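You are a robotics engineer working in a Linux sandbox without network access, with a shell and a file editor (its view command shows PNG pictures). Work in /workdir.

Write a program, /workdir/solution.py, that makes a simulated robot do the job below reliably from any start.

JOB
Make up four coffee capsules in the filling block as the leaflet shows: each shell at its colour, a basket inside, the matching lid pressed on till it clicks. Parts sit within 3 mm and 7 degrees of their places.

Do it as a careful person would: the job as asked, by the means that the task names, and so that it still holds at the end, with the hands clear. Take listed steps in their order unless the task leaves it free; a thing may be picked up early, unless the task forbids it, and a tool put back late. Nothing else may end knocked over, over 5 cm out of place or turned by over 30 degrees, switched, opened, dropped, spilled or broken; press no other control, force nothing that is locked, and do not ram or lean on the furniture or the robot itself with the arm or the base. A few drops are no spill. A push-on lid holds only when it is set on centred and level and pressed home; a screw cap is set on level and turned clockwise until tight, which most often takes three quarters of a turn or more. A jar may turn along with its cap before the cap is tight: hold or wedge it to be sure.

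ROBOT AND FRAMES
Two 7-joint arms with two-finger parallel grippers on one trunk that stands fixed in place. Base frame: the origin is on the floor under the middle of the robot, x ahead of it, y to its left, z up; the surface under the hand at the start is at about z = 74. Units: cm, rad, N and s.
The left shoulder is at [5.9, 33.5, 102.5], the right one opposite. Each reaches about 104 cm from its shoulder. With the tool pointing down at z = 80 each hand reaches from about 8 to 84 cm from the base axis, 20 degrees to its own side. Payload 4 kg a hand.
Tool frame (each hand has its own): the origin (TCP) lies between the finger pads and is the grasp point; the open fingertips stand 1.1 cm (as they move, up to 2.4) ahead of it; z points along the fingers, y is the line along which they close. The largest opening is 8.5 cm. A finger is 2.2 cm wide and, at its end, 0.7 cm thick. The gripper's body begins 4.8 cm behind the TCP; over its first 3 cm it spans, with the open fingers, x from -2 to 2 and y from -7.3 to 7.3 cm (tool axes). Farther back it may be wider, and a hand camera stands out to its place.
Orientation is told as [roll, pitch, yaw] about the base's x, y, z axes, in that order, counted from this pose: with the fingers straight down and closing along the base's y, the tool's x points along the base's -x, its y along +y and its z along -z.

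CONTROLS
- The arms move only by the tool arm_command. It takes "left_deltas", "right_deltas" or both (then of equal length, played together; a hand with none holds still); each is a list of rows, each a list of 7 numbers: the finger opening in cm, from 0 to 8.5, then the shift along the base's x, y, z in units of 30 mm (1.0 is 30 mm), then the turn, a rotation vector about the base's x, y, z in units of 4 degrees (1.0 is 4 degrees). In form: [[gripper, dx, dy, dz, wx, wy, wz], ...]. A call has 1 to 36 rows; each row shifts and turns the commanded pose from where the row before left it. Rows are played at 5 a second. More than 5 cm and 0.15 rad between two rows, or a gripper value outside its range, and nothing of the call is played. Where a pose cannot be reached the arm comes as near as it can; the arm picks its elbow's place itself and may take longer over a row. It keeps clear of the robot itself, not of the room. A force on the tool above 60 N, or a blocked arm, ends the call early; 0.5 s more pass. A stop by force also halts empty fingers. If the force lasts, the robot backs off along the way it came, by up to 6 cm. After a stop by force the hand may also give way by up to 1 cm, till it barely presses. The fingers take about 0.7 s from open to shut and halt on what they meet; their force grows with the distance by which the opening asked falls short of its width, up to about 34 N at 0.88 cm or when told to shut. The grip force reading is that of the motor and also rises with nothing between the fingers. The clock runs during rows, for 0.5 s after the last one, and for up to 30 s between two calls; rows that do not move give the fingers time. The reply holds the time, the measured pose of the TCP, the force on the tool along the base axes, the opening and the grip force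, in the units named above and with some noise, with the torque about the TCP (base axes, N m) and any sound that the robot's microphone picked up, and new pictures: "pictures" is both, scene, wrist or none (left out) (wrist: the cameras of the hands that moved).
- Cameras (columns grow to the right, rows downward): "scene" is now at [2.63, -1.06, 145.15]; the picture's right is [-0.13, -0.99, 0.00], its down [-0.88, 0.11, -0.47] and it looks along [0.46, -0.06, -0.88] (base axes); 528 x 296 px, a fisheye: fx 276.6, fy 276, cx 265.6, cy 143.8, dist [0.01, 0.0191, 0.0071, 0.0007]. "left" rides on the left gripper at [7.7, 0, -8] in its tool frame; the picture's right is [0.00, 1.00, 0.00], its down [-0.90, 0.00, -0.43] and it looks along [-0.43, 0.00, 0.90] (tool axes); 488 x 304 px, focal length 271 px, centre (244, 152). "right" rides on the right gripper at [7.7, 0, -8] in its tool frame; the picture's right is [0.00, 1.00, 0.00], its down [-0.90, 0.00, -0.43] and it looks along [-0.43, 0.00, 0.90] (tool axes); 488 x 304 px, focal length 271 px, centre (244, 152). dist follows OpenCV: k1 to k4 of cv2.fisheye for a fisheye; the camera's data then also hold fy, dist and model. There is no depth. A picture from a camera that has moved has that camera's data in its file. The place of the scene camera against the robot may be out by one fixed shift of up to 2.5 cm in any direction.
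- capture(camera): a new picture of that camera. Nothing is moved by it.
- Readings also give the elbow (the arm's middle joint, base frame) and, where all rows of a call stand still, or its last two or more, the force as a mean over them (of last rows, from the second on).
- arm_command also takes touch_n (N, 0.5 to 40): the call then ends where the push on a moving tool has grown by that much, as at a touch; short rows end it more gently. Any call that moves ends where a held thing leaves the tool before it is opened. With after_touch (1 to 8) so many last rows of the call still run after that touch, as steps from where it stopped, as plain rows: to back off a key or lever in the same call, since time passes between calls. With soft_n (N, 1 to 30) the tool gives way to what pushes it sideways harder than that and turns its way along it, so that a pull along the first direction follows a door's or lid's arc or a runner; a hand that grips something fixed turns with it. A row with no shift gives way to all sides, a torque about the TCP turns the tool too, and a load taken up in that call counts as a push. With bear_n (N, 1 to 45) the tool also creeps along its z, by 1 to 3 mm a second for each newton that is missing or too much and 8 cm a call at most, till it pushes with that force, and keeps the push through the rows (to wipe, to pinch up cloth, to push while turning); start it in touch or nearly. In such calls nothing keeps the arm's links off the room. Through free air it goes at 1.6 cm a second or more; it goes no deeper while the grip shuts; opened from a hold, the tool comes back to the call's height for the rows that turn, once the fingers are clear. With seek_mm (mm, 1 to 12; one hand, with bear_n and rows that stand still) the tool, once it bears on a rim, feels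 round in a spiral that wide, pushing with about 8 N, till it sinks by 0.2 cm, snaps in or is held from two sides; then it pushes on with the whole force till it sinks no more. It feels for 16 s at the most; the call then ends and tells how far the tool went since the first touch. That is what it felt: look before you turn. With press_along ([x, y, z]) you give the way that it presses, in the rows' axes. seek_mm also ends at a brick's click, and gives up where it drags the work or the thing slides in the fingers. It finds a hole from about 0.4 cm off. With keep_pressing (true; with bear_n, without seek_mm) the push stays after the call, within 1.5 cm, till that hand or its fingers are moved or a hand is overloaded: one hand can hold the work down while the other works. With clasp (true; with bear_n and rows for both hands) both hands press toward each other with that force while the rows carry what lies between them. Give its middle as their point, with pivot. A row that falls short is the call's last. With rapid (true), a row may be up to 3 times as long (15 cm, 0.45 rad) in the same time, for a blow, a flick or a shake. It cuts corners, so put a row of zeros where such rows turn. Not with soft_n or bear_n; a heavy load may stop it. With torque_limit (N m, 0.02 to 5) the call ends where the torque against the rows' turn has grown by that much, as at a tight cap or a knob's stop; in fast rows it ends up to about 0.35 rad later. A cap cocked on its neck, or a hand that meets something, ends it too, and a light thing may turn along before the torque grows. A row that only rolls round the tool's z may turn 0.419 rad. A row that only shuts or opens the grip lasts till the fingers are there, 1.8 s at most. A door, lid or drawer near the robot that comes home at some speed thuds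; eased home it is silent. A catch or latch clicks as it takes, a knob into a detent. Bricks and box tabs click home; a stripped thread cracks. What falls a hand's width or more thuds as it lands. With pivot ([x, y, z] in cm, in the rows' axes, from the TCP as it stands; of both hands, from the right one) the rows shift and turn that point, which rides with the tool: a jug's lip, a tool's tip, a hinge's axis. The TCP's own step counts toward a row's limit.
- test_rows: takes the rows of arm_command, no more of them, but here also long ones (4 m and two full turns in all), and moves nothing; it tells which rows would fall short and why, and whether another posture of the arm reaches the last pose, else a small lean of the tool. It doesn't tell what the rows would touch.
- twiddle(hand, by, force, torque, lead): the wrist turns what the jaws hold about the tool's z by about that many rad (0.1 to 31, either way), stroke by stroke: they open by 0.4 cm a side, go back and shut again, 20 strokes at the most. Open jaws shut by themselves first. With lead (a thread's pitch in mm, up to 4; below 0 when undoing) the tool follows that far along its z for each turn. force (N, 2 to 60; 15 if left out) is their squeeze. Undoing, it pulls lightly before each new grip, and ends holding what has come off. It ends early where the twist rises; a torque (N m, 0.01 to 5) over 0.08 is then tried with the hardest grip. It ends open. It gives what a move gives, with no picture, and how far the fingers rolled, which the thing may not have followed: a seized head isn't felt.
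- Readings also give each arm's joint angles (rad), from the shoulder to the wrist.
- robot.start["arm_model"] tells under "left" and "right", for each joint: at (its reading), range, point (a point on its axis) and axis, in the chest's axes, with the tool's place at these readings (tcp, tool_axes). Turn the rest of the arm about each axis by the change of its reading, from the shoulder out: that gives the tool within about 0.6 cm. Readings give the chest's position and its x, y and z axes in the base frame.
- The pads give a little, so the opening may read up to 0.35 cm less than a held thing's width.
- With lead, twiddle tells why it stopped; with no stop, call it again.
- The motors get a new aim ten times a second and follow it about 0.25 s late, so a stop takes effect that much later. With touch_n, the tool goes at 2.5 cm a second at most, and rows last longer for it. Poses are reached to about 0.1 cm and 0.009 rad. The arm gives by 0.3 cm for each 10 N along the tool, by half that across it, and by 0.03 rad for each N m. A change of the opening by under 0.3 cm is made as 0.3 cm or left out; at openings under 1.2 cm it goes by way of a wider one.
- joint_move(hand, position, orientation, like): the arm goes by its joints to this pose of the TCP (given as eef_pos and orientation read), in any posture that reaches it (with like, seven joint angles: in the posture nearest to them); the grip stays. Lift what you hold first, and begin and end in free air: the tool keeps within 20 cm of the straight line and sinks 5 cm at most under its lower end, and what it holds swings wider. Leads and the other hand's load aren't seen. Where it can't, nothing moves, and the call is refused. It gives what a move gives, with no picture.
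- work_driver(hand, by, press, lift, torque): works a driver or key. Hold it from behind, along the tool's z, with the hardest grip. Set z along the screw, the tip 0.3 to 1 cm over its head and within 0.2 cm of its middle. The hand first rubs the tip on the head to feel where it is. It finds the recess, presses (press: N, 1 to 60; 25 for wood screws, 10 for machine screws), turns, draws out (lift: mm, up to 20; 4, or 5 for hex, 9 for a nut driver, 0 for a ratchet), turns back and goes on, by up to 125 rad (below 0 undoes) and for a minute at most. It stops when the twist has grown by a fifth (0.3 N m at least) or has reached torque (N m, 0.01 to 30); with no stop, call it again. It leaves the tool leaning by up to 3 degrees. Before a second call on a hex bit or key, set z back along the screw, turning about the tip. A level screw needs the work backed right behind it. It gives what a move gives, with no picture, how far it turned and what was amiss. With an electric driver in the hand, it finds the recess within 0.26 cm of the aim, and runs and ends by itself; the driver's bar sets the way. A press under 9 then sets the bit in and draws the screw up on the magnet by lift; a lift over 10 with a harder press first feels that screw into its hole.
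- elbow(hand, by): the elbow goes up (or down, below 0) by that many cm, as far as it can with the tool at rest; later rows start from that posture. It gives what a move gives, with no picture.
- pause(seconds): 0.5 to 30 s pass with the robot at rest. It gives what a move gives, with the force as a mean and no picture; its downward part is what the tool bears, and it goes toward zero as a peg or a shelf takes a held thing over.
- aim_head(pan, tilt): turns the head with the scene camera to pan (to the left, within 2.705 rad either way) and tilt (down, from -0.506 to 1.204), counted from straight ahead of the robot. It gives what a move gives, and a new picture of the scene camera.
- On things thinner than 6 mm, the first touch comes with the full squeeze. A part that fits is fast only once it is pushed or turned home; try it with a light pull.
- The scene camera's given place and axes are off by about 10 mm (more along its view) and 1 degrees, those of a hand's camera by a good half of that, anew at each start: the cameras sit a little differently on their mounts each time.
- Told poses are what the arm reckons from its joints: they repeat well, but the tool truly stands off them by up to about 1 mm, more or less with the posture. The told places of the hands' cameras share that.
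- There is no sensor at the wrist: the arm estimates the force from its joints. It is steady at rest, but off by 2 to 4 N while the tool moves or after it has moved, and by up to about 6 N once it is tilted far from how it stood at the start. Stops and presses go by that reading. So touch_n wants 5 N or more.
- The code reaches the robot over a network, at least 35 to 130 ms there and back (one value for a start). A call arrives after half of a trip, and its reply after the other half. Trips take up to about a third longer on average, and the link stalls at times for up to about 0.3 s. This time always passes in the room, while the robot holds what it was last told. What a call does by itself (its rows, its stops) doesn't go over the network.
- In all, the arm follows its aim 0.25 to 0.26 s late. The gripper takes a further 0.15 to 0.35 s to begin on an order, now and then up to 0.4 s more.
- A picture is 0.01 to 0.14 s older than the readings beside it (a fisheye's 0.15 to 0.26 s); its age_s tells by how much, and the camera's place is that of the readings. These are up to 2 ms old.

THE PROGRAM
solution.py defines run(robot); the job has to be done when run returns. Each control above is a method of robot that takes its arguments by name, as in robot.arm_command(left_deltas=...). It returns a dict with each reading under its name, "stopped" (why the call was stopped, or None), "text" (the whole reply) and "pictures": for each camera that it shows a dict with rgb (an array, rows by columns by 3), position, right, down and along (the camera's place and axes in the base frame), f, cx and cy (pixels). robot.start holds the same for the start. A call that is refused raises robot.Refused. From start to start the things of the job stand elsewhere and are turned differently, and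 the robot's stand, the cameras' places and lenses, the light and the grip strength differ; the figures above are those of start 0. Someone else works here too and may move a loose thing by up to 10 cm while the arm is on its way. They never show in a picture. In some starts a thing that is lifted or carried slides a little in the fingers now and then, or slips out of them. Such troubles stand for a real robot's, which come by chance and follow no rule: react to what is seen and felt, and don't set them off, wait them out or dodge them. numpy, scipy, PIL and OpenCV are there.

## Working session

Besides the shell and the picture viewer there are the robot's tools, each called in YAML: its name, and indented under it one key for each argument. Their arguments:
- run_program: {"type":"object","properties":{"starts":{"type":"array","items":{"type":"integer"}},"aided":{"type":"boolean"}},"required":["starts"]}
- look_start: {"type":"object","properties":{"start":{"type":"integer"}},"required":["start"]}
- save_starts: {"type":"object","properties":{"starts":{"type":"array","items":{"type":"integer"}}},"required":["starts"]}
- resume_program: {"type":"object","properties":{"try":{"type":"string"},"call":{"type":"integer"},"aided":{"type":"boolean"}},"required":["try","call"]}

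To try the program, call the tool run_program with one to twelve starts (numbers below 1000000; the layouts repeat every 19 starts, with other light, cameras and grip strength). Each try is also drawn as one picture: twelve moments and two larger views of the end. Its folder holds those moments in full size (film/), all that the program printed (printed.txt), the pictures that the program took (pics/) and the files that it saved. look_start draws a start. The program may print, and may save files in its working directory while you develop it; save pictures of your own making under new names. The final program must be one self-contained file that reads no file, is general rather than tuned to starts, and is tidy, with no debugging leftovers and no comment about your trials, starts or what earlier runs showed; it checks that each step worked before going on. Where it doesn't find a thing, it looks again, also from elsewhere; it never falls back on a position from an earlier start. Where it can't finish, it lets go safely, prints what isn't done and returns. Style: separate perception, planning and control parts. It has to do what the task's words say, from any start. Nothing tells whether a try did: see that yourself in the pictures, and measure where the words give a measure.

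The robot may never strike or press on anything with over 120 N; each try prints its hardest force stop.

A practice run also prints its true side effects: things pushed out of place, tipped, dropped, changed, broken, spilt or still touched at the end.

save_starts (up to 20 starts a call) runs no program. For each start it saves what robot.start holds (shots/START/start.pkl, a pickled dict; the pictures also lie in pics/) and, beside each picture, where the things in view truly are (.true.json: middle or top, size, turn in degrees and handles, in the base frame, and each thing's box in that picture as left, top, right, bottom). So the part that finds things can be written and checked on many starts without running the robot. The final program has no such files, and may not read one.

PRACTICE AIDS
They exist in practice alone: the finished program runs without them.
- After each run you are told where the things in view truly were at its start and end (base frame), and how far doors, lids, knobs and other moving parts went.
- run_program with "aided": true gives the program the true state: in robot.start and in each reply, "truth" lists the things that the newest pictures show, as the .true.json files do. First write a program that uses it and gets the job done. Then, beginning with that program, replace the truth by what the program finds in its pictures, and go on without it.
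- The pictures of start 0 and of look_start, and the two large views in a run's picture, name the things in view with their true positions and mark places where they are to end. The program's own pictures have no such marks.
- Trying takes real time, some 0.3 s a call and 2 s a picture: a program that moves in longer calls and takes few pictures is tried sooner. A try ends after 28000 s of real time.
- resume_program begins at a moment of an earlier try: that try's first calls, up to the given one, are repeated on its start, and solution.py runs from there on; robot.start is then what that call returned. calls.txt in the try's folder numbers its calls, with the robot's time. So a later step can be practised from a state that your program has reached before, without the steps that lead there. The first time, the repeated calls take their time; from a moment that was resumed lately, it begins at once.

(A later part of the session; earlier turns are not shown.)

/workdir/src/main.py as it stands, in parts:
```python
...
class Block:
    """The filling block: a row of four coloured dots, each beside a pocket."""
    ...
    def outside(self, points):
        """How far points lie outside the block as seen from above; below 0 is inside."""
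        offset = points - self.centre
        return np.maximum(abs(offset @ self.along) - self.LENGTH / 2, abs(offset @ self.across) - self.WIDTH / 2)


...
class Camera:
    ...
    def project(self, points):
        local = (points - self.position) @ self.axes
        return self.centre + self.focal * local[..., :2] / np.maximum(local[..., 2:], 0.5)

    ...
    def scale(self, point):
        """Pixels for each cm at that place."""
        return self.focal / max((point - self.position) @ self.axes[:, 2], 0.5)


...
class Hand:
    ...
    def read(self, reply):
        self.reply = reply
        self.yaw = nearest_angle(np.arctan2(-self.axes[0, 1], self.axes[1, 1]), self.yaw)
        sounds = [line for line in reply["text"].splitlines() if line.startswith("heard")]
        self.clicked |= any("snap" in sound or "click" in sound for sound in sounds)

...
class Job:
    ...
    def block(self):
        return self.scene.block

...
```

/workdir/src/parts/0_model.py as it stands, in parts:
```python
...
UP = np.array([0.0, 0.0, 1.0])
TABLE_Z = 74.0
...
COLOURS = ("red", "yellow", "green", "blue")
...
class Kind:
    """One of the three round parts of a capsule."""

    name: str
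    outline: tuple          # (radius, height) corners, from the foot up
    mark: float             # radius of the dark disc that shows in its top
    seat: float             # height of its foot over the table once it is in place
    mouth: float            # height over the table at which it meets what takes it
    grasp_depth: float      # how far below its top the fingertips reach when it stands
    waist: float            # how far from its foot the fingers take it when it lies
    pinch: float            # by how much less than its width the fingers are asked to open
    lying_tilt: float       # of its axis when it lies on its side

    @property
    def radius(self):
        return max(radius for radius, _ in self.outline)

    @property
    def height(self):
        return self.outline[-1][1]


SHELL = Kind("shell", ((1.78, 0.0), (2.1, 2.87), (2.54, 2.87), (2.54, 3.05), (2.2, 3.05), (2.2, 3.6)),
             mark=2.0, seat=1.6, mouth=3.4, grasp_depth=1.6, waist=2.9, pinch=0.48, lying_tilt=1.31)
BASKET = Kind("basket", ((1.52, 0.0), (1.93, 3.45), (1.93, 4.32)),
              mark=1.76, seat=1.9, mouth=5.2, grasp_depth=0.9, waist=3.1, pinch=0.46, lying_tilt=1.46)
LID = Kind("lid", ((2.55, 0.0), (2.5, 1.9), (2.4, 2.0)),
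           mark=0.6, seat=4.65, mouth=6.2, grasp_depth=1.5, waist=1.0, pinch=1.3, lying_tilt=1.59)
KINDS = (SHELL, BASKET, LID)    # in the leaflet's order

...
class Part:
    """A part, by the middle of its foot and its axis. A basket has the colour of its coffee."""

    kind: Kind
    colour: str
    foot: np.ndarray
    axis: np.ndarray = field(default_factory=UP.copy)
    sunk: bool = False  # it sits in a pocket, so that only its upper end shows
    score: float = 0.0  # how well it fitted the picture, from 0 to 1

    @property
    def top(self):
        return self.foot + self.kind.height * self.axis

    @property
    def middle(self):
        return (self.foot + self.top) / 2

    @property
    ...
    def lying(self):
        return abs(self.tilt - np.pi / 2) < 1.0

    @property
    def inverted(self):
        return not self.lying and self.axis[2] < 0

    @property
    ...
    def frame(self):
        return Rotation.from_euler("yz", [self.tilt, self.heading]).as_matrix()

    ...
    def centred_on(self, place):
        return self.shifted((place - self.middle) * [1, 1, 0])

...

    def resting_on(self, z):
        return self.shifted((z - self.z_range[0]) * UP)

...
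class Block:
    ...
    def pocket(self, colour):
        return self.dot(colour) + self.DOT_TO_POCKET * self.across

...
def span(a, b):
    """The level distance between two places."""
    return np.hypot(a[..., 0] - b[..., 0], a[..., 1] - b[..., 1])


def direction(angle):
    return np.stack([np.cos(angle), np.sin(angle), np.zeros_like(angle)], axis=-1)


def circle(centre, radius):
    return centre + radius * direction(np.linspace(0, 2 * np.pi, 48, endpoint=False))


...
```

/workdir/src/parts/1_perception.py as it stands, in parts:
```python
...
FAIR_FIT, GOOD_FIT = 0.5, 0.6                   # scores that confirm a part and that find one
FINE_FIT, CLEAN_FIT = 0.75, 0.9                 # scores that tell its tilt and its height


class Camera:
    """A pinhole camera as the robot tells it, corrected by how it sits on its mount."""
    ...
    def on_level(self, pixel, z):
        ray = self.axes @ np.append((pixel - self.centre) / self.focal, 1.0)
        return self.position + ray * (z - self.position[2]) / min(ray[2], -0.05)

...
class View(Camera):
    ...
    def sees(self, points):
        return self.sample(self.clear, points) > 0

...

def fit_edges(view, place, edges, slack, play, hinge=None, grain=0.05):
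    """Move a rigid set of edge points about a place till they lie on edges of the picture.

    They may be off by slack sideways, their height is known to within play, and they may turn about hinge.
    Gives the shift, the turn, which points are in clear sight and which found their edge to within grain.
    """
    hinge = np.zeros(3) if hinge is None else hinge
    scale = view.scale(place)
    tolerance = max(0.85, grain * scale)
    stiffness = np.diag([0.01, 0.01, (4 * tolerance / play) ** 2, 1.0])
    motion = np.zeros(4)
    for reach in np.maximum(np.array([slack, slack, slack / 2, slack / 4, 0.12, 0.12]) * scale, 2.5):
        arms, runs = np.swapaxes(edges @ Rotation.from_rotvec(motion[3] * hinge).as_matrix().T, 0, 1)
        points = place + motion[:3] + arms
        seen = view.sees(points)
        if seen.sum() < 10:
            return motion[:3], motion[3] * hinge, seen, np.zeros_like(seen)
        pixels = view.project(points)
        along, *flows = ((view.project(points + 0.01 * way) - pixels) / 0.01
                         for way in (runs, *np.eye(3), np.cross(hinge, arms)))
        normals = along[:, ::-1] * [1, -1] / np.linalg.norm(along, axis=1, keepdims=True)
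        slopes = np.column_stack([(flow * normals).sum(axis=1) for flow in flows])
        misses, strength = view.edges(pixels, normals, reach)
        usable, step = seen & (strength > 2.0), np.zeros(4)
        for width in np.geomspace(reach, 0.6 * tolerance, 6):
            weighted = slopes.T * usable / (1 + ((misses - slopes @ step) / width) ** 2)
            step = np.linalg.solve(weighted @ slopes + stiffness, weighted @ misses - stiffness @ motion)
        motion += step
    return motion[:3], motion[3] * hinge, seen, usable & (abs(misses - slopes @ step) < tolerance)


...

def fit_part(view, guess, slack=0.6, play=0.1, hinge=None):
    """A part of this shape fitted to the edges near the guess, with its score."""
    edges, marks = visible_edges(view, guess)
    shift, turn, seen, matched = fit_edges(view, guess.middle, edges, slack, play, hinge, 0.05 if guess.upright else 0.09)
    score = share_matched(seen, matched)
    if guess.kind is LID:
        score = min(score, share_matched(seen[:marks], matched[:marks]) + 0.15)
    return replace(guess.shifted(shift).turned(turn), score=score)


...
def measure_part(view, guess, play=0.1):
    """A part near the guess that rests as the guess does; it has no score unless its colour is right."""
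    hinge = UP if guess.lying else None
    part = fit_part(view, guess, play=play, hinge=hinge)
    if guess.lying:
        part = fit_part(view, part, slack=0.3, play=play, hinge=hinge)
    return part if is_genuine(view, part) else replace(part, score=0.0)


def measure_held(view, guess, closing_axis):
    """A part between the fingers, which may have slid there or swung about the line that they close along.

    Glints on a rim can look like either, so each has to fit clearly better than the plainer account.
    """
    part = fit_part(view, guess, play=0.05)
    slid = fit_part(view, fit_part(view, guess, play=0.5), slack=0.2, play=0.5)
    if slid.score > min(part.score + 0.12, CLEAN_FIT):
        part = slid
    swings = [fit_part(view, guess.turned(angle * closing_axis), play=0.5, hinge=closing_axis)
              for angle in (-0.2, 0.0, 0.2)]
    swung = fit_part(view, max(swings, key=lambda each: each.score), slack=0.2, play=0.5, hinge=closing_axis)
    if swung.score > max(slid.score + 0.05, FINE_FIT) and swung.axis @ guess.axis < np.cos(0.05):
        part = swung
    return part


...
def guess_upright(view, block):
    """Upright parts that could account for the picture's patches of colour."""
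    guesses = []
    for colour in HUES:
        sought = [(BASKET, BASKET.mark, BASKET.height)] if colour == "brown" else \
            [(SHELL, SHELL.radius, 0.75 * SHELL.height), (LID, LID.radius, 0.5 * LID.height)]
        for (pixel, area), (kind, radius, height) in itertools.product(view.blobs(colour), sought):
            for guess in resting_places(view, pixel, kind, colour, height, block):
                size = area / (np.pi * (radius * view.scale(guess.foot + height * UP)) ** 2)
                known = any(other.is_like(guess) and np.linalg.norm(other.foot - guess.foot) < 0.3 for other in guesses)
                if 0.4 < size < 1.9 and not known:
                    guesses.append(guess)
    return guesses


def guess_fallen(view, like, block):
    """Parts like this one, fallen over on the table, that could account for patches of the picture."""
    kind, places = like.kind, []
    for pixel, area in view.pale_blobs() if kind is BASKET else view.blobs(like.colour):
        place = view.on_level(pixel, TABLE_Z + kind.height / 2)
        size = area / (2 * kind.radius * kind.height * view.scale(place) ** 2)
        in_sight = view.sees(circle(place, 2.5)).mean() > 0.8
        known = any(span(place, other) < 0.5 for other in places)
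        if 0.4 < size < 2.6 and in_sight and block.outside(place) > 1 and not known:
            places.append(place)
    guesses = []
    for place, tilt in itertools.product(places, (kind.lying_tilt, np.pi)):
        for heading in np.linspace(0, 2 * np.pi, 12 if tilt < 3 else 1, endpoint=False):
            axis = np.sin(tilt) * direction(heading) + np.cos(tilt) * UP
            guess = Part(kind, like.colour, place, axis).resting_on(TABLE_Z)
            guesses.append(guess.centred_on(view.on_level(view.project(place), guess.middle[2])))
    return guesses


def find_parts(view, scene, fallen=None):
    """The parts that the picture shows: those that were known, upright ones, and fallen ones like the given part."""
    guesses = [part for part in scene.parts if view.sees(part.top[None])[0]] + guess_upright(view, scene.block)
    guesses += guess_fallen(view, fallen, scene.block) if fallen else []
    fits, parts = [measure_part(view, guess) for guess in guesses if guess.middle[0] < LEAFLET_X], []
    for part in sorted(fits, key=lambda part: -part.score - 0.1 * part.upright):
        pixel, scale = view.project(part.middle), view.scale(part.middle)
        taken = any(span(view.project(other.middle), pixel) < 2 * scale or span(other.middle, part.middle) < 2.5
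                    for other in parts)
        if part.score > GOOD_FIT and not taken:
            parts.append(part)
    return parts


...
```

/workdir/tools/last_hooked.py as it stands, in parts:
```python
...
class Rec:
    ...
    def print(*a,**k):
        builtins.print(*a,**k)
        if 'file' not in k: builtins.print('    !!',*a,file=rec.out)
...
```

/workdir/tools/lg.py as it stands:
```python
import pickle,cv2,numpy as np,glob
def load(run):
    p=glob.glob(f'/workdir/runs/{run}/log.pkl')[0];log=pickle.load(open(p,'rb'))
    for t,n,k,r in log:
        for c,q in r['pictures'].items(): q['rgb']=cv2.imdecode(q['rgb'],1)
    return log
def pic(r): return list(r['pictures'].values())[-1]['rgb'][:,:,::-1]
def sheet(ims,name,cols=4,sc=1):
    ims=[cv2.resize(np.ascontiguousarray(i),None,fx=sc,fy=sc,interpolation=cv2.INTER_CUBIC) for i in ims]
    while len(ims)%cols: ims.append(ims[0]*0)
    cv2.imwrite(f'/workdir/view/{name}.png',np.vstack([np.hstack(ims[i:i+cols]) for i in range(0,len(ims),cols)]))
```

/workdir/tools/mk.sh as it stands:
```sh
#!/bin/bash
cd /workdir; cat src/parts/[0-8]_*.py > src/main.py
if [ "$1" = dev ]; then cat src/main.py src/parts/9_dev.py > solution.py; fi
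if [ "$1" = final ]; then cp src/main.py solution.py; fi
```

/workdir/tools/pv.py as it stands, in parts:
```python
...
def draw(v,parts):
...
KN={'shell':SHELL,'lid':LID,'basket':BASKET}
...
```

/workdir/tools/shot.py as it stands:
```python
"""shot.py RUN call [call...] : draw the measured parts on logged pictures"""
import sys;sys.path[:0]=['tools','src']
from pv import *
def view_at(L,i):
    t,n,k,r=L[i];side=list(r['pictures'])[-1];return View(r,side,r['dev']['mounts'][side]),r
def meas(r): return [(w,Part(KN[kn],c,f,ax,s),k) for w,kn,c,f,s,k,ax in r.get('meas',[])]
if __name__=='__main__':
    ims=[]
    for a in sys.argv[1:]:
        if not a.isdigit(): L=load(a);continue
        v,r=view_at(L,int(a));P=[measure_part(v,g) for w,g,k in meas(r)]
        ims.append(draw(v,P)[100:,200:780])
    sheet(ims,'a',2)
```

View /workdir/start0/pics/000_scene.png

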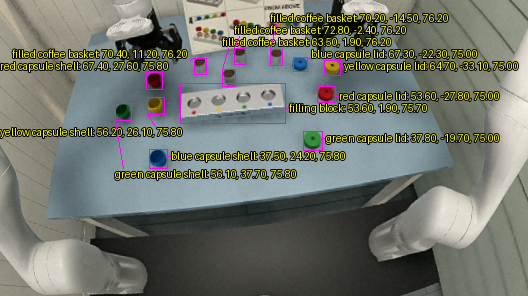

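```bash
cd /workdir && cat > /tmp/lidz2.py <<'E'
import pickle,glob,numpy as np,collections
for r in ['runs/021_start3','runs/023_start7','runs/024_start2']:
    L=pickle.load(open(r+'/log.pkl','rb'))
    last={}
    for tag,name,kw,rep in L:
        for t in rep.get('truth') or []:
            if rep.get('pictures'): last[t['name']]=t
    print(r)
    for k,t in last.items():
        if 'lid' in k or 'shell' in k: print('  ',k,t['centre'],t.get('tilt'),{a:b for a,b in t.items() if a not in('name','centre','tilt','box','boxes')})
    break
E
python3 /tmp/lidz2.py
```

```text
runs/021_start3
   red capsule shell [57.5, 19.9, 77.4] 0 {'size': [5.1, 5.1, 3.6], 'yaw': 74.0, 'foot_top_z': [75.6, 79.2]}
   yellow capsule shell [57.3, 12.4, 77.4] 0 {'size': [5.1, 5.1, 3.6], 'yaw': -132.0, 'foot_top_z': [75.6, 79.2]}
   green capsule shell [57.1, 4.8, 77.4] 0 {'size': [5.1, 5.1, 3.6], 'yaw': -72.0, 'foot_top_z': [75.6, 79.2]}
   blue capsule shell [56.8, -2.6, 77.4] 0 {'size': [5.1, 5.1, 3.6], 'yaw': -132.0, 'foot_top_z': [75.6, 79.2]}
   red capsule lid [57.5, 19.9, 79.8] 0 {'size': [5.1, 5.1, 2.0], 'yaw': -80.0, 'foot_top_z': [78.8, 80.7]}
   yellow capsule lid [57.3, 12.4, 79.6] 0 {'size': [5.1, 5.1, 2.0], 'yaw': -68.0, 'foot_top_z': [78.7, 80.6]}
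   green capsule lid [57.1, 4.8, 79.8] 0 {'size': [5.1, 5.1, 2.0], 'yaw': 9.0, 'foot_top_z': [78.8, 80.7]}
   blue capsule lid [56.8, -2.6, 79.6] 0 {'size': [5.1, 5.1, 2.0], 'yaw': -84.0, 'foot_top_z': [78.7, 80.6]}
```

```bash
cd /workdir && cat runs/025_start5/printed.txt | cut -c1-160; grep -c . runs/025_start5/trace.txt
```

```text
D s 1.7> -0.2 1.5 1.8 t 0
D s 2.0> 0.3 1.9 1.8 t 0
D s 1.0> 0.2 -0.3 0.9 t 36
D b 2.2> 4.3 10.1 -2.0 t 180
D b 2.7> 4.3 10.1 -2.0 t 180
D b 1.0> 4.1 10.1 -2.0 t 180
basket of the yellow capsule: the shell is no longer in its place
D b 2.8> -4.7 11.2 -2.0 t 180
D b 1.9> -4.8 11.2 -2.0 t 180
basket of the green capsule: the fingers met something on the way down
lid of the red capsule: it was not found within reach
lid of the blue capsule: it has moved
lid of the blue capsule: it is no longer where it was seen
lid of the blue capsule: it has moved
not done: shell of the yellow capsule, basket of the yellow capsule, basket of the green capsule, lid of the red capsule, lid of the yellow capsule, lid of the 
calls 807 sim 1518.7 cpu 137
1152
```

View /workdir/runs/025_start5/film.png

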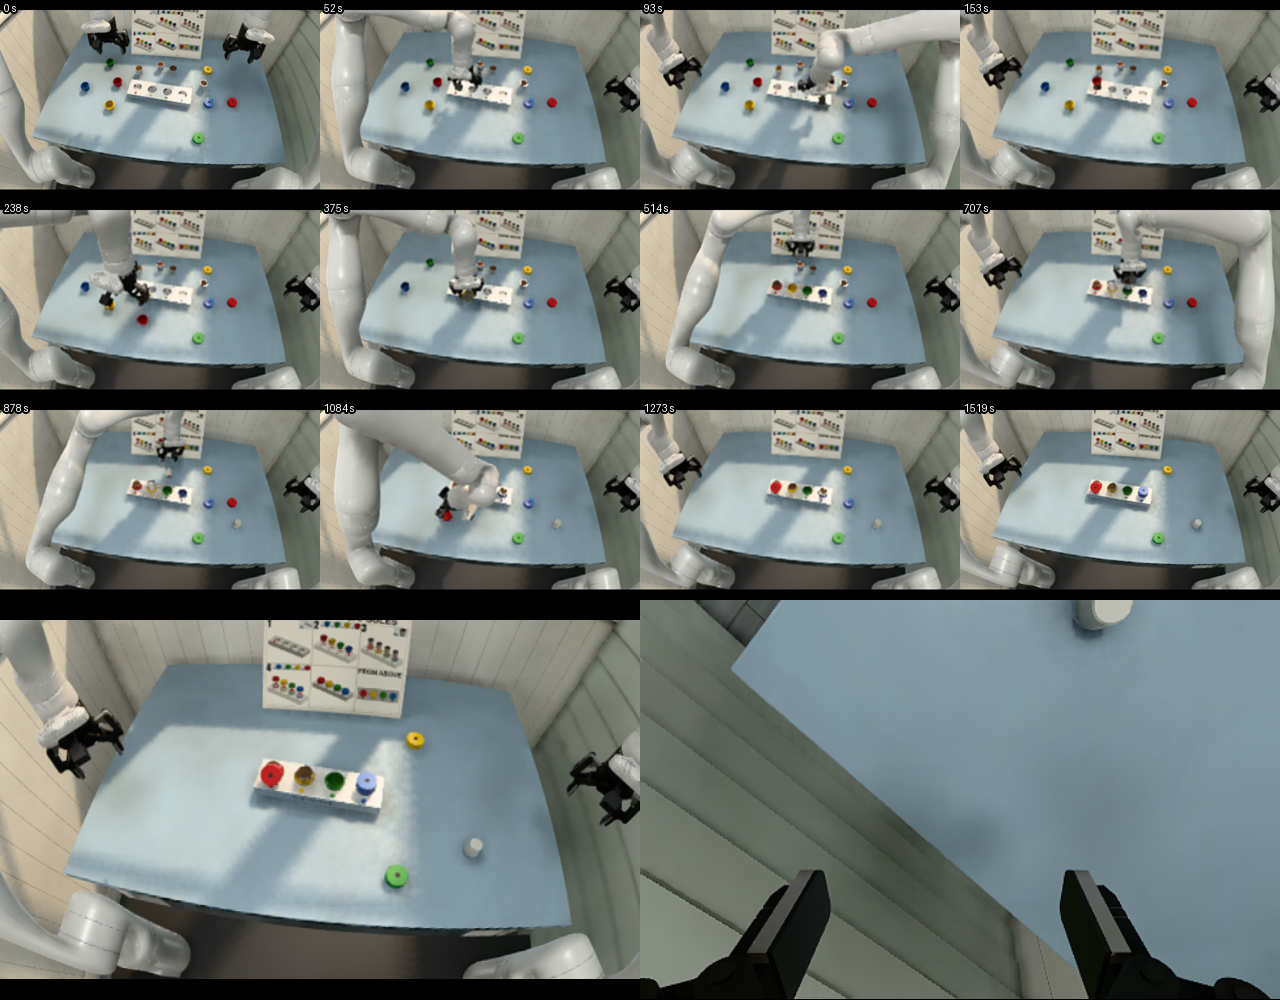

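```bash
cd /workdir && cat tools/pv.py; cat > tools/askew.py <<'E'
import sys;sys.path[:0]=['tools','src']
from shot import *
def cases(run):
    L=load(run);out={}
    for i,(tag,name,kw,r) in enumerate(L):
        if not r.get('pictures') or 'dev' not in r or not r['dev']['block']: continue
        side=list(r['pictures'])[-1]
        if side=='scene' or r[side+'_finger_gap']<5.9 and r[side+'_gripper_force']>5: continue
        b=Block(*r['dev']['block'])
        for t in r.get('truth') or []:
            k=t['name'].split()[-1]
            if k not in KN: continue
            c=np.array(t['centre'])
            if 6<t['tilt']<172 and t['foot_top_z'][0]<80.5 and b.outside(c)<3.5 and not any(w in tag for w in('line_up','carry')):
                out.setdefault((t['name'],*np.round(c*2)/2),[]).append((i,t))
    return L,out
if __name__=='__main__':
  for run in sys.argv[1:]:
    L,out=cases(run)
    for k,v in out.items(): print(run,k[0],v[0][1]['centre'],v[0][1]['tilt'],len(v),[i for i,_ in v][:6])
E
python3 tools/askew.py 025_start5 025_start8 025_start9 024_start0 024_start1 024_start2 024_start4
```

```text
import sys,time,os;sys.path[:0]=['tools','src']
from lg import *
import main as M
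from main import *
np.set_printoptions(precision=2,suppress=True,linewidth=200)
def tblock(L):
    b=[t for _,_,_,r in L for t in r.get('truth',[]) if 'block' in t['name']][0]
    a=np.radians(b['yaw']);w=np.array([-np.sin(a),np.cos(a),0])
    return Block(np.r_[b['centre'][:2],77.4]-3.25*w,a,COLOURS)
def mounts(L):
    B=tblock(L);out={}
    for side in('left','right'):
        S=[]
        for t,n,k,r in L[1:]:
            if side in r['pictures'] and not r['stopped'] and t.split()[-1] in('survey','check','look','carry'):
                v=View(r,side,np.zeros(6));d=sight_dots(v,B,2)
                if d:S.append((v.picture,d))
        m,b,e=calibrate(S,B);out[side]=(m,b);print(side,len(S),m[:3],m[3:]*100,b.middle-B.middle,round(e,2))
    return out
def draw(v,parts):
    im=v.picture['rgb'][:,:,::-1].copy();im=cv2.resize(im,None,fx=2,fy=2,interpolation=cv2.INTER_CUBIC)
    c=cv2.resize(v.clear,None,fx=2,fy=2,interpolation=cv2.INTER_NEAREST)
    cv2.drawContours(im,cv2.findContours(c,cv2.RETR_LIST,1)[0],-1,(255,0,255),1)
    for p in parts:
        k=p.kind
        for q in v.project(p.middle+visible_edges(v,p)[0][:,0]):cv2.circle(im,tuple(int(x) for x in np.round(q*2+.5)),1,(255,255,255),-1)
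        cv2.putText(im,f'{k.name[0]}{p.score:.2f}',tuple(int(x) for x in v.project(p.top)*2),0,.5,(255,255,0),1)
    return im
KN={'shell':SHELL,'lid':LID,'basket':BASKET}
def tparts(r):
    return [Part(KN[t['name'].split()[-1]],'brown' if 'basket' in t['name'] else t['name'].split()[0],np.r_[t['centre'][:2],t['foot_top_z'][0]]) for t in r.get('truth',[]) if t['name'].split()[-1] in KN and t['tilt']<4]
if __name__=='__main__':
    L=load(sys.argv[1]);C=mounts(L);ims=[]
    for t,n,k,r in L:
        if t in sys.argv[2:] and r['pictures']:
            side=list(r['pictures'])[-1];v=View(r,side,C[side][0]);t0=time.time();P=find_parts(v,C[side][1]);print(t,len(P),round(time.time()-t0,2))
            if t=='survey':b=find_block(v);print(b)
            ims.append(draw(v,P))
    sheet(ims,'a',2)
025_start5 red capsule shell [51.7, 17.0, 78.3] 36 22 [182, 184, 187, 190, 192, 195]
025_start5 filled coffee basket [57.9, 8.5, 75.8] 84 11 [319, 321, 324, 326, 329, 331]
025_start5 filled coffee basket [51.6, 9.8, 80.1] 41 34 [338, 340, 342, 345, 347, 358]
025_start8 red capsule shell [52.7, 10.7, 78.2] 34 119 [157, 160, 163, 165, 167, 170]
025_start8 filled coffee basket [53.5, -4.3, 80.3] 56 76 [299, 301, 303, 305, 307, 310]
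025_start8 yellow capsule lid [46.6, 3.7, 76.6] 57 64 [342, 345, 347, 349, 351, 353]
025_start8 blue capsule lid [55.8, -11.9, 79.9] 45 30 [422, 425, 428, 430, 432, 434]
025_start9 red capsule shell [54.1, 5.9, 78.3] 37 190 [65, 67, 70, 72, 74, 76]
025_start9 yellow capsule lid [47.9, -3.6, 76.6] 123 84 [474, 477, 479, 481, 483, 485]
024_start4 red capsule shell [56.2, 10.4, 78.3] 40 115 [65, 67, 70, 73, 75, 77]
024_start4 filled coffee basket [63.4, 1.0, 75.8] 84 35 [316, 318, 320, 323, 325, 335]
```

```bash
cd /workdir && cat tools/lg.py; cat > /tmp/v1.py <<'E'
import sys;sys.path[:0]=['tools','src']
from askew import *
ims=[]
for run in ['025_start5','025_start8','025_start9','024_start4']:
    L,out=cases(run)
    for k,v in out.items():
        if v[0][1]['tilt']==84: continue
        for i,t in v[:3]:
            w,r=view_at(L,i);c=w.project(np.array(t['centre']));s=w.scale(np.array(t['centre']))
            im=cv2.getRectSubPix(w.picture['rgb'][:,:,::-1].copy(),(int(12*s),int(12*s)),tuple(map(float,c)));im=cv2.resize(im,(200,200),interpolation=cv2.INTER_CUBIC)
            cv2.putText(im,f'{run[4:]} {i} {s:.0f}',(2,12),0,.4,(255,0,255),1);ims.append(im)
sheet(ims,'a',6)
E
python3 /tmp/v1.py
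```

```text
import pickle,cv2,numpy as np,glob
def load(run):
    p=glob.glob(f'/workdir/runs/{run}/log.pkl')[0];log=pickle.load(open(p,'rb'))
    for t,n,k,r in log:
        for c,q in r['pictures'].items(): q['rgb']=cv2.imdecode(q['rgb'],1)
    return log
def pic(r): return list(r['pictures'].values())[-1]['rgb'][:,:,::-1]
def sheet(ims,name,cols=4,sc=1):
    ims=[cv2.resize(np.ascontiguousarray(i),None,fx=sc,fy=sc,interpolation=cv2.INTER_CUBIC) for i in ims]
    while len(ims)%cols: ims.append(ims[0]*0)
    cv2.imwrite(f'/workdir/view/{name}.png',np.vstack([np.hstack(ims[i:i+cols]) for i in range(0,len(ims),cols)]))
```

View /workdir/view/a.png

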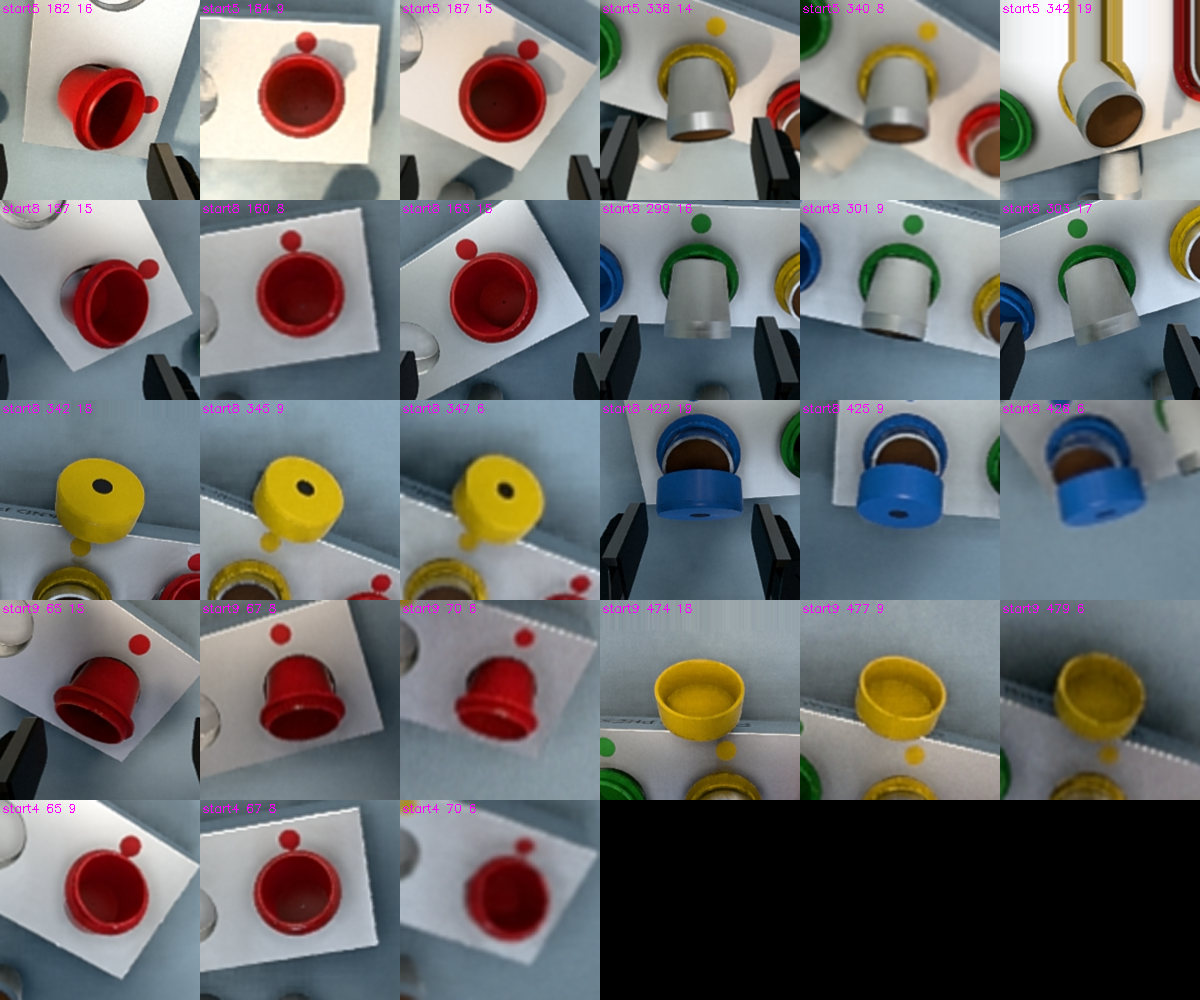

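```bash
cd /workdir && cp -r src/parts src/parts_v026 && python3 - <<'E'
import re
def sub(f,a,b,n=1):
    p='src/parts/'+f;s=open(p).read();assert s.count(a)>=1,(f,a);assert n==0 or s.count(a)==n,(f,a,s.count(a));open(p,'w').write(s.replace(a,b))
m='0_model.py';p='1_perception.py'
sub(m,'''    lying_tilt: float       # of its axis when it lies on its side
''','''    lying_tilt: float       # of its axis when it lies on its side
    caught: tuple           # its tilt, and its middle's offset and height, when it hangs on the rim of its place
''')
sub(m,'''pinch=0.48, lying_tilt=1.31)''','''pinch=0.48,
             lying_tilt=1.31, caught=(0.63, 0.35, 4.3))''')
sub(m,'''pinch=0.46, lying_tilt=1.46)''','''pinch=0.46,
              lying_tilt=1.46, caught=(0.85, 1.1, 6.2))''')
sub(m,'''pinch=1.3, lying_tilt=1.59)''','''pinch=1.3,
           lying_tilt=1.59, caught=(0.79, 2.2, 5.9))''')
sub(m,'''    sunk: bool = False  # it sits in a pocket, so that only its upper end shows
    score: float = 0.0  # how well it fitted the picture, from 0 to 1
''','''    sunk: bool = False      # it sits in a pocket, so that only its upper end shows
    propped: bool = False   # it leans on something, so that it may have any tilt
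    score: float = 0.0      # how well it fitted the picture, from 0 to 1
''')
sub(m,'''        return abs(self.tilt - np.pi / 2) < 1.0

    @property
    def inverted(self):
        return not self.lying and self.axis[2] < 0
''','''        return not (self.upright or self.inverted)

    @property
    def inverted(self):
        return self.tilt > np.pi - 0.5
''')
sub(m,'''    def resting_on(self, z):''','''    def posed(self, middle, tilt, heading, propped):
        axis = np.sin(tilt) * direction(heading) + np.cos(tilt) * UP
        return Part(self.kind, self.colour, middle - self.kind.height / 2 * axis, axis, propped=propped)

    def resting_on(self, z):''')
sub(p,'''def fit_edges(view, place, edges, slack, play, hinge=None, grain=0.05):''','''def fit_edges(view, place, edges, slack, play, hinges=(), grain=0.05):''')
sub(p,'they may turn about hinge.','they may turn about the hinges.')
sub(p,'''    hinge = np.zeros(3) if hinge is None else hinge
''','''    hinges = np.reshape(hinges, (-1, 3))
''')
sub(p,'''(4 * tolerance / play) ** 2, 1.0])
    motion = np.zeros(4)''','''(4 * tolerance / play) ** 2] + [1.0] * len(hinges))
    motion = np.zeros(len(stiffness))''')
sub(p,'motion[3] * hinge','motion[3:] @ hinges',3)
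sub(p,'''np.cross(hinge, arms)))''','''*np.cross(hinges[:, None], arms)))''')
sub(p,'''seen & (strength > 2.0), np.zeros(4)''','''seen & (strength > 2.0), np.zeros_like(motion)''')
sub(p,'''def fit_part(view, guess, slack=0.6, play=0.1, hinge=None):''','''def fit_part(view, guess, slack=0.6, play=0.1, hinges=()):''')
sub(p,'''    shift, turn, seen, matched = fit_edges(view, guess.middle, edges, slack, play, hinge, 0.05 if guess.upright else 0.09)
''','''    grain = 0.05 if guess.upright else 0.09
    shift, turn, seen, matched = fit_edges(view, guess.middle, edges, slack, play, hinges, grain)
''')
sub(p,'''    hinge = UP if guess.lying else None
    part = fit_part(view, guess, play=play, hinge=hinge)
    if guess.lying:
        part = fit_part(view, part, slack=0.3, play=play, hinge=hinge)
''','''    hinges = [UP] if guess.lying else []
    if guess.propped:
        hinges, play = guess.frame.T[:2], 0.4
    part = fit_part(view, guess, play=play, hinges=hinges)
    if len(hinges):
        part = fit_part(view, part, slack=0.3, play=play, hinges=hinges)
''')
sub(p,'hinge=closing_axis','hinges=[closing_axis]',2)
sub(p,'''    guesses = []
    for place, tilt in itertools.product(places, (kind.lying_tilt, np.pi)):
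        for heading in np.linspace(0, 2 * np.pi, 12 if tilt < 3 else 1, endpoint=False):
            axis = np.sin(tilt) * direction(heading) + np.cos(tilt) * UP
            guess = Part(kind, like.colour, place, axis).resting_on(TABLE_Z)
            guesses.append(guess.centred_on(view.on_level(view.project(place), guess.middle[2])))
    return guesses
''','''    for place in places:
        rests = [(np.pi, 0.0, False)] + [(kind.lying_tilt, heading, False) for heading in HEADINGS]
        if block.outside(place) < 4:
            rests += itertools.product((LEANING_TILT, np.pi - LEANING_TILT), HEADINGS, [True])
        for rest in rests:
            guess = like.posed(place, *rest).resting_on(TABLE_Z)
            yield guess.centred_on(view.on_level(view.project(place), guess.middle[2]))


def guess_caught(view, like, block):
    """Parts like this one that hang tilted on the rim of a pocket or of a capsule."""
    tilt, offset, height = like.kind.caught
    for colour, heading in itertools.product(COLOURS, HEADINGS):
        middle = block.pocket(colour) + offset * direction(heading) + (height - block.HEIGHT) * UP
        if view.sees(circle(middle, 2.5)).mean() > 0.8:
            yield like.posed(middle, tilt, heading, propped=True)
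''')
sub(p,'''    guesses += guess_fallen(view, fallen, scene.block) if fallen else []
''','''    if fallen:
        guesses += [*guess_fallen(view, fallen, scene.block), *guess_caught(view, fallen, scene.block)]
''')
sub(p,'''FINE_FIT, CLEAN_FIT = 0.75, 0.9                 # scores that tell its tilt and its height
''','''FINE_FIT, CLEAN_FIT = 0.75, 0.9                 # scores that tell its tilt and its height
HEADINGS = np.arange(12) * np.pi / 6            # that are tried for a part that does not stand
LEANING_TILT = 1.0                              # of a part that leans on the block's side
''')
E
tools/mk.sh; cat > /tmp/v2.py <<'E'
import sys;sys.path[:0]=['tools','src']
from askew import *
ims=[]
for run in ['025_start5','025_start8','025_start9','024_start4']:
    L,out=cases(run)
    for k,v in out.items():
        if v[0][1]['tilt']==84: continue
        print(run,k[0],v[0][1]['centre'],v[0][1]['tilt'])
        for n,(i,t) in enumerate(v[:5]):
            w,r=view_at(L,i);C=np.array(t['centre']);c=w.project(C);s=w.scale(C);b=Block(*r['dev']['block'])
            kind=KN[k[0].split()[-1]];like=Part(kind,'brown' if kind is BASKET else k[0].split()[0],C)
            t0=time.time();G=guess_upright(w,b)+[*guess_fallen(w,like,b),*guess_caught(w,like,b)]
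            F=sorted([measure_part(w,g) for g in G],key=lambda p:-p.score);dt=time.time()-t0
            near=[p for p in F if span(p.middle,C)<3.5];pr=[p for p in near if p.propped][:1];ot=[p for p in near if not p.propped][:1];far=[p for p in F if p.propped and span(p.middle,C)>=3.5][:1]
            print('  ',i,'s%.0f'%s,'%.1fs'%dt,*[f'{p.score:.2f} t{np.degrees(p.tilt):.0f} h{np.degrees(p.heading):.0f} {(p.middle-C).round(1)}' for p in pr],'| other',*[f'{p.kind.name} {p.score:.2f} t{np.degrees(p.tilt):.0f}' for p in ot],'| far',*[f'{p.score:.2f} t{np.degrees(p.tilt):.0f}' for p in far])
            if n<3:
                im=cv2.getRectSubPix(draw(w,pr),(int(24*s),int(24*s)),tuple(map(float,2*c)));ims.append(cv2.resize(im,(200,200),interpolation=cv2.INTER_AREA))
sheet(ims,'a',6)
E
python3 /tmp/v2.py
```

```text
025_start5 red capsule shell [51.7, 17.0, 78.3] 36
   182 s16 0.6s 0.98 t36 h-179 [ 0.1  0.2 -0. ] | other shell 0.34 t0 | far
   184 s9 1.7s 0.96 t34 h-176 [ 0.1  0.2 -0.1] | other shell 0.66 t0 | far 0.00 t34
   187 s15 0.9s 0.98 t33 h-176 [ 0.   0.  -0.1] | other shell 0.62 t0 | far 0.00 t27
   190 s14 0.9s | other lid 0.00 t0 | far 0.00 t27
   192 s14 0.2s | other | far
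025_start5 filled coffee basket [51.6, 9.8, 80.1] 41
   338 s14 1.7s 0.90 t40 h23 [-0.  -0.1  0. ] | other shell 0.00 t0 | far 0.44 t79
   340 s8 5.0s 0.85 t48 h24 [ 0.2 -0.1  0. ] | other shell 0.00 t0 | far 0.69 t38
   342 s19 1.6s 0.70 t67 h21 [ 0.3 -0.1  0.1] | other | far 0.73 t100
   345 s29 1.0s 0.91 t46 h19 [ 0.  -0.   0.1] | other | far 0.73 t96
   347 s45 0.2s 0.96 t42 h22 [-0. -0.  0.] | other | far
025_start8 red capsule shell [52.7, 10.7, 78.2] 34
   157 s15 0.7s 0.97 t35 h172 [0.  0.  0.1] | other shell 0.29 t0 | far 0.00 t30
   160 s8 1.5s 1.00 t36 h175 [-0.   0.1  0.2] | other shell 0.63 t0 | far 0.00 t32
   163 s15 0.5s 0.99 t34 h174 [-0.1 -0.1  0.1] | other shell 0.58 t0 | far
   165 s15 0.9s 0.97 t33 h175 [-0.2 -0.1  0.1] | other shell 0.59 t0 | far 0.00 t32
   167 s8 1.6s 0.93 t34 h174 [-0.1 -0.1  0.1] | other shell 0.64 t0 | far 0.00 t38
025_start8 filled coffee basket [53.5, -4.3, 80.3] 56
   299 s16 1.3s 1.00 t51 h2 [ 0.1 -0.1  0. ] | other shell 0.00 t0 | far 0.70 t50
   301 s9 2.5s 0.91 t57 h2 [ 0.1 -0.1 -0.1] | other shell 0.00 t0 | far 0.64 t60
   303 s17 0.9s 0.96 t53 h3 [ 0.1 -0.1 -0. ] | other shell 0.00 t0 | far 0.67 t46
   305 s17 0.8s 0.98 t51 h-1 [ 0.1 -0.  -0. ] | other shell 0.00 t0 | far 0.00 t34
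   307 s29 0.7s | other | far
025_start8 yellow capsule lid [46.6, 3.7, 76.6] 57
   342 s18 0.6s | other shell 0.29 t0 | far 0.41 t57
   345 s9 2.5s 0.98 t57 h-179 [-0.  -0.1  0. ] | other lid 0.50 t91 | far 0.36 t52
   347 s6 1.7s | other shell 0.61 t0 | far 0.48 t54
   349 s6 1.4s | other shell 0.45 t0 | far 0.00 t55
   351 s8 1.4s | other | far 0.38 t51
025_start8 blue capsule lid [55.8, -11.9, 79.9] 45
   422 s19 0.7s 1.00 t45 h-1 [-0.1 -0.  -0. ] | other lid 0.18 t0 | far 0.00 t52
   425 s9 1.6s 0.98 t45 h-1 [-0.1 -0.  -0.1] | other lid 0.40 t0 | far 0.00 t64
   428 s6 1.9s 1.00 t46 h-2 [-0.1  0.2 -0. ] | other lid 0.30 t0 | far 0.46 t38
   430 s6 1.1s 0.92 t46 h-3 [-0.1  0.2 -0. ] | other lid 0.17 t0 | far 0.00 t59
   432 s7 1.0s | other | far 0.00 t78
025_start9 red capsule shell [54.1, 5.9, 78.3] 37
   65 s15 1.2s 0.95 t38 h-1 [-0.1  0.1 -0. ] | other shell 0.37 t0 | far 0.00 t23
   67 s8 1.9s 0.89 t39 h-2 [-0.1  0.1  0. ] | other lid 0.43 t0 | far 0.00 t32
   70 s6 1.6s 0.89 t40 h-0 [-0.1 -0.1  0. ] | other lid 0.49 t0 | far 0.00 t20
   72 s6 1.8s 0.78 t38 h-1 [-0.2 -0.1 -0. ] | other shell 0.46 t0 | far 0.00 t32
   74 s7 2.0s 0.80 t38 h3 [-0.1 -0.1 -0. ] | other lid 0.54 t0 | far 0.00 t36
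025_start9 yellow capsule lid [47.9, -3.6, 76.6] 123
   474 s18 1.6s 0.97 t120 h3 [-0.   0.   0.1] | other lid 0.71 t91 | far 0.45 t46
   477 s9 2.3s 0.90 t121 h5 [-0.1 -0.   0.1] | other shell 0.54 t0 | far 0.34 t59
   479 s6 2.2s 0.88 t163 h-11 [-0.2 -0.2  0. ] | other lid 0.66 t91 | far 0.44 t59
   481 s14 0.5s | other shell 0.52 t0 | far 0.23 t112
   483 s8 2.2s 0.88 t119 h7 [-0.1 -0.1  0.1] | other lid 0.58 t91 | far 0.42 t84
024_start4 red capsule shell [56.2, 10.4, 78.3] 40
   65 s9 1.2s 0.96 t41 h180 [-0.1 -0.   0. ] | other shell 0.51 t0 | far 0.00 t44
   67 s8 1.4s 0.98 t40 h-178 [-0.2  0.   0.1] | other shell 0.54 t0 | far 0.00 t35
   70 s6 1.7s 0.93 t39 h176 [-0.1  0.  -0. ] | other shell 0.61 t0 | far 0.00 t32
   73 s16 0.8s 0.97 t41 h180 [-0.1 -0.   0. ] | other shell 0.28 t0 | far 0.00 t41
   75 s15 0.8s 0.99 t38 h-180 [-0.2 -0.   0. ] | other shell 0.39 t0 | far 0.00 t33
```

```bash
cd /workdir && cat > tools/ed.py <<'E'
def sub(f,a,b,n=1):
    p='/workdir/src/parts/'+f;s=open(p).read();assert s.count(a)>=1,(f,a);assert n==0 or s.count(a)==n,(f,a,s.count(a));open(p,'w').write(s.replace(a,b))
m,p,pl,c,j='0_model.py','1_perception.py','2_planning.py','3_control.py','4_job.py'
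E
python3 - <<'E'
import sys;sys.path[:0]=['tools']
from ed import *
sub(p,'''in_sight and block.outside(place) > 1 and not known:''','''in_sight and block.outside(place) > -1 and not known:''')
sub(p,'''            yield guess.centred_on(view.on_level(view.project(place), guess.middle[2]))
''','''            guess = guess.centred_on(view.on_level(view.project(place), guess.middle[2]))
            if block.outside(guess.middle) > 1:
                yield guess
''')
E
tools/mk.sh; cat > /tmp/v3.py <<'E'
import sys;sys.path[:0]=['tools','src']
from askew import *
rng=np.random.RandomState(int(sys.argv[1]))
for run in sys.argv[2:]:
    L=load(run);I=[i for i,(tag,n,k,r) in enumerate(L) if r.get('pictures') and 'dev' in r and r['dev']['block'] and i>45 and tag.endswith('look/look') and 'line_up' not in tag and 'still' not in tag]
    for i in rng.choice(I,14,replace=False):
        w,r=view_at(L,i);b=Block(*r['dev']['block']);T=r.get('truth') or []
        U=[measure_part(w,g) for g in guess_upright(w,b)]
        for kind in KINDS:
            like=Part(kind,'brown' if kind is BASKET else COLOURS[rng.randint(4)],np.zeros(3))
            F=[measure_part(w,g) for g in [*guess_fallen(w,like,b),*guess_caught(w,like,b)] if g.propped]
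            F=sorted([p for p in F if p.score>.68],key=lambda p:-p.score);done=[]
            for p in F:
                if any(span(p.middle,q.middle)<2 for q in done): continue
                done.append(p)
                tt=[t for t in T if t['name'].endswith(kind.name) and span(np.array(t['centre']),p.middle)<2.5]
                if tt and tt[0]['tilt']>20: continue
                u=max([q.score for q in U if span(w.project(q.middle),w.project(p.middle))<2*w.scale(p.middle) or span(q.middle,p.middle)<2.5],default=0)
                print(run,i,'s%.0f'%w.scale(p.middle),kind.name,'%.2f t%.0f z%.1f out%.1f'%(p.score,np.degrees(p.tilt),p.middle[2],b.outside(p.middle)),'rival %.2f'%u,'true' if tt else 'NONE','WINS' if p.score>u+.1 else '',flush=True)
E
(timeout 560 python3 /tmp/v3.py 1 021_start12 021_start22 023_start7 024_start0 > /tmp/o1.txt &  timeout 560 python3 /tmp/v3.py 2 021_start3 023_start104 024_start1 024_start2 > /tmp/o2.txt; wait); cat /tmp/o1.txt /tmp/o2.txt | wc -l;  cat /tmp/o1.txt /tmp/o2.txt | grep WINS | sort -k5,5 -r | head -50
```

```text
58
024_start0 94 s20 basket 0.70 t57 z80.2 out-4.5 rival 0.00 NONE WINS
023_start104 351 s7 basket 0.70 t28 z80.2 out-3.5 rival 0.57 true WINS
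024_start0 94 s18 basket 0.69 t57 z80.2 out-4.5 rival 0.00 NONE WINS
```

```bash
cd /workdir && cat /tmp/o1.txt /tmp/o2.txt | sort -k5,5 -r | head -24; cat /tmp/o1.txt /tmp/o2.txt | grep NONE | sort -k5,5 -r | head -5
```

```text
023_start7 273 s19 basket 0.87 t29 z80.3 out-3.2 rival 0.90 true 
023_start7 254 s19 basket 0.85 t27 z80.3 out-3.2 rival 0.92 true 
023_start104 329 s19 basket 0.85 t29 z80.3 out-3.7 rival 0.87 true 
024_start0 536 s7 basket 0.83 t34 z80.2 out-3.6 rival 0.74 true 
024_start2 89 s9 shell 0.81 t44 z78.1 out-3.9 rival 0.97 true 
024_start2 429 s18 basket 0.80 t47 z80.3 out-4.2 rival 0.92 true 
021_start12 279 s19 basket 0.80 t41 z80.3 out-3.5 rival 0.92 true 
021_start12 260 s19 basket 0.80 t41 z80.3 out-3.5 rival 0.97 true 
021_start12 257 s19 basket 0.80 t50 z80.3 out-4.2 rival 0.97 true 
024_start1 534 s19 basket 0.79 t48 z80.3 out-4.3 rival 0.95 true 
024_start0 432 s5 basket 0.79 t32 z80.2 out-3.6 rival 0.72 NONE 
023_start7 233 s15 shell 0.78 t51 z77.9 out-3.7 rival 0.96 true 
023_start104 375 s19 basket 0.78 t29 z80.4 out-3.8 rival 0.92 true 
024_start1 483 s19 basket 0.77 t46 z80.1 out-4.4 rival 0.89 true 
024_start1 314 s16 shell 0.77 t49 z77.9 out-3.6 rival 0.96 true 
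023_start7 339 s18 basket 0.77 t48 z80.2 out-4.3 rival 0.87 true 
021_start22 347 s18 basket 0.77 t33 z80.3 out-4.1 rival 0.98 true 
024_start2 253 s18 basket 0.76 t38 z80.3 out-4.2 rival 0.90 true 
023_start104 373 s19 basket 0.76 t45 z80.2 out-4.1 rival 0.89 true 
021_start12 410 s18 basket 0.76 t44 z80.2 out-4.3 rival 0.89 true 
024_start1 515 s19 basket 0.75 t49 z80.2 out-4.3 rival 0.90 true 
024_start0 571 s18 basket 0.75 t42 z80.3 out-4.3 rival 0.92 true 
021_start22 323 s16 shell 0.75 t1 z77.6 out-4.2 rival 0.93 true 
021_start12 260 s16 shell 0.74 t42 z78.1 out-4.0 rival 0.97 true 
024_start0 432 s5 basket 0.79 t32 z80.2 out-3.6 rival 0.72 NONE 
024_start0 432 s6 basket 0.73 t26 z80.2 out-3.0 rival 0.82 NONE 
024_start0 420 s8 basket 0.72 t19 z80.3 out-2.8 rival 0.85 NONE 
024_start0 94 s20 basket 0.70 t57 z80.2 out-4.5 rival 0.00 NONE WINS
024_start0 94 s18 basket 0.69 t57 z80.2 out-4.5 rival 0.00 NONE WINS
```

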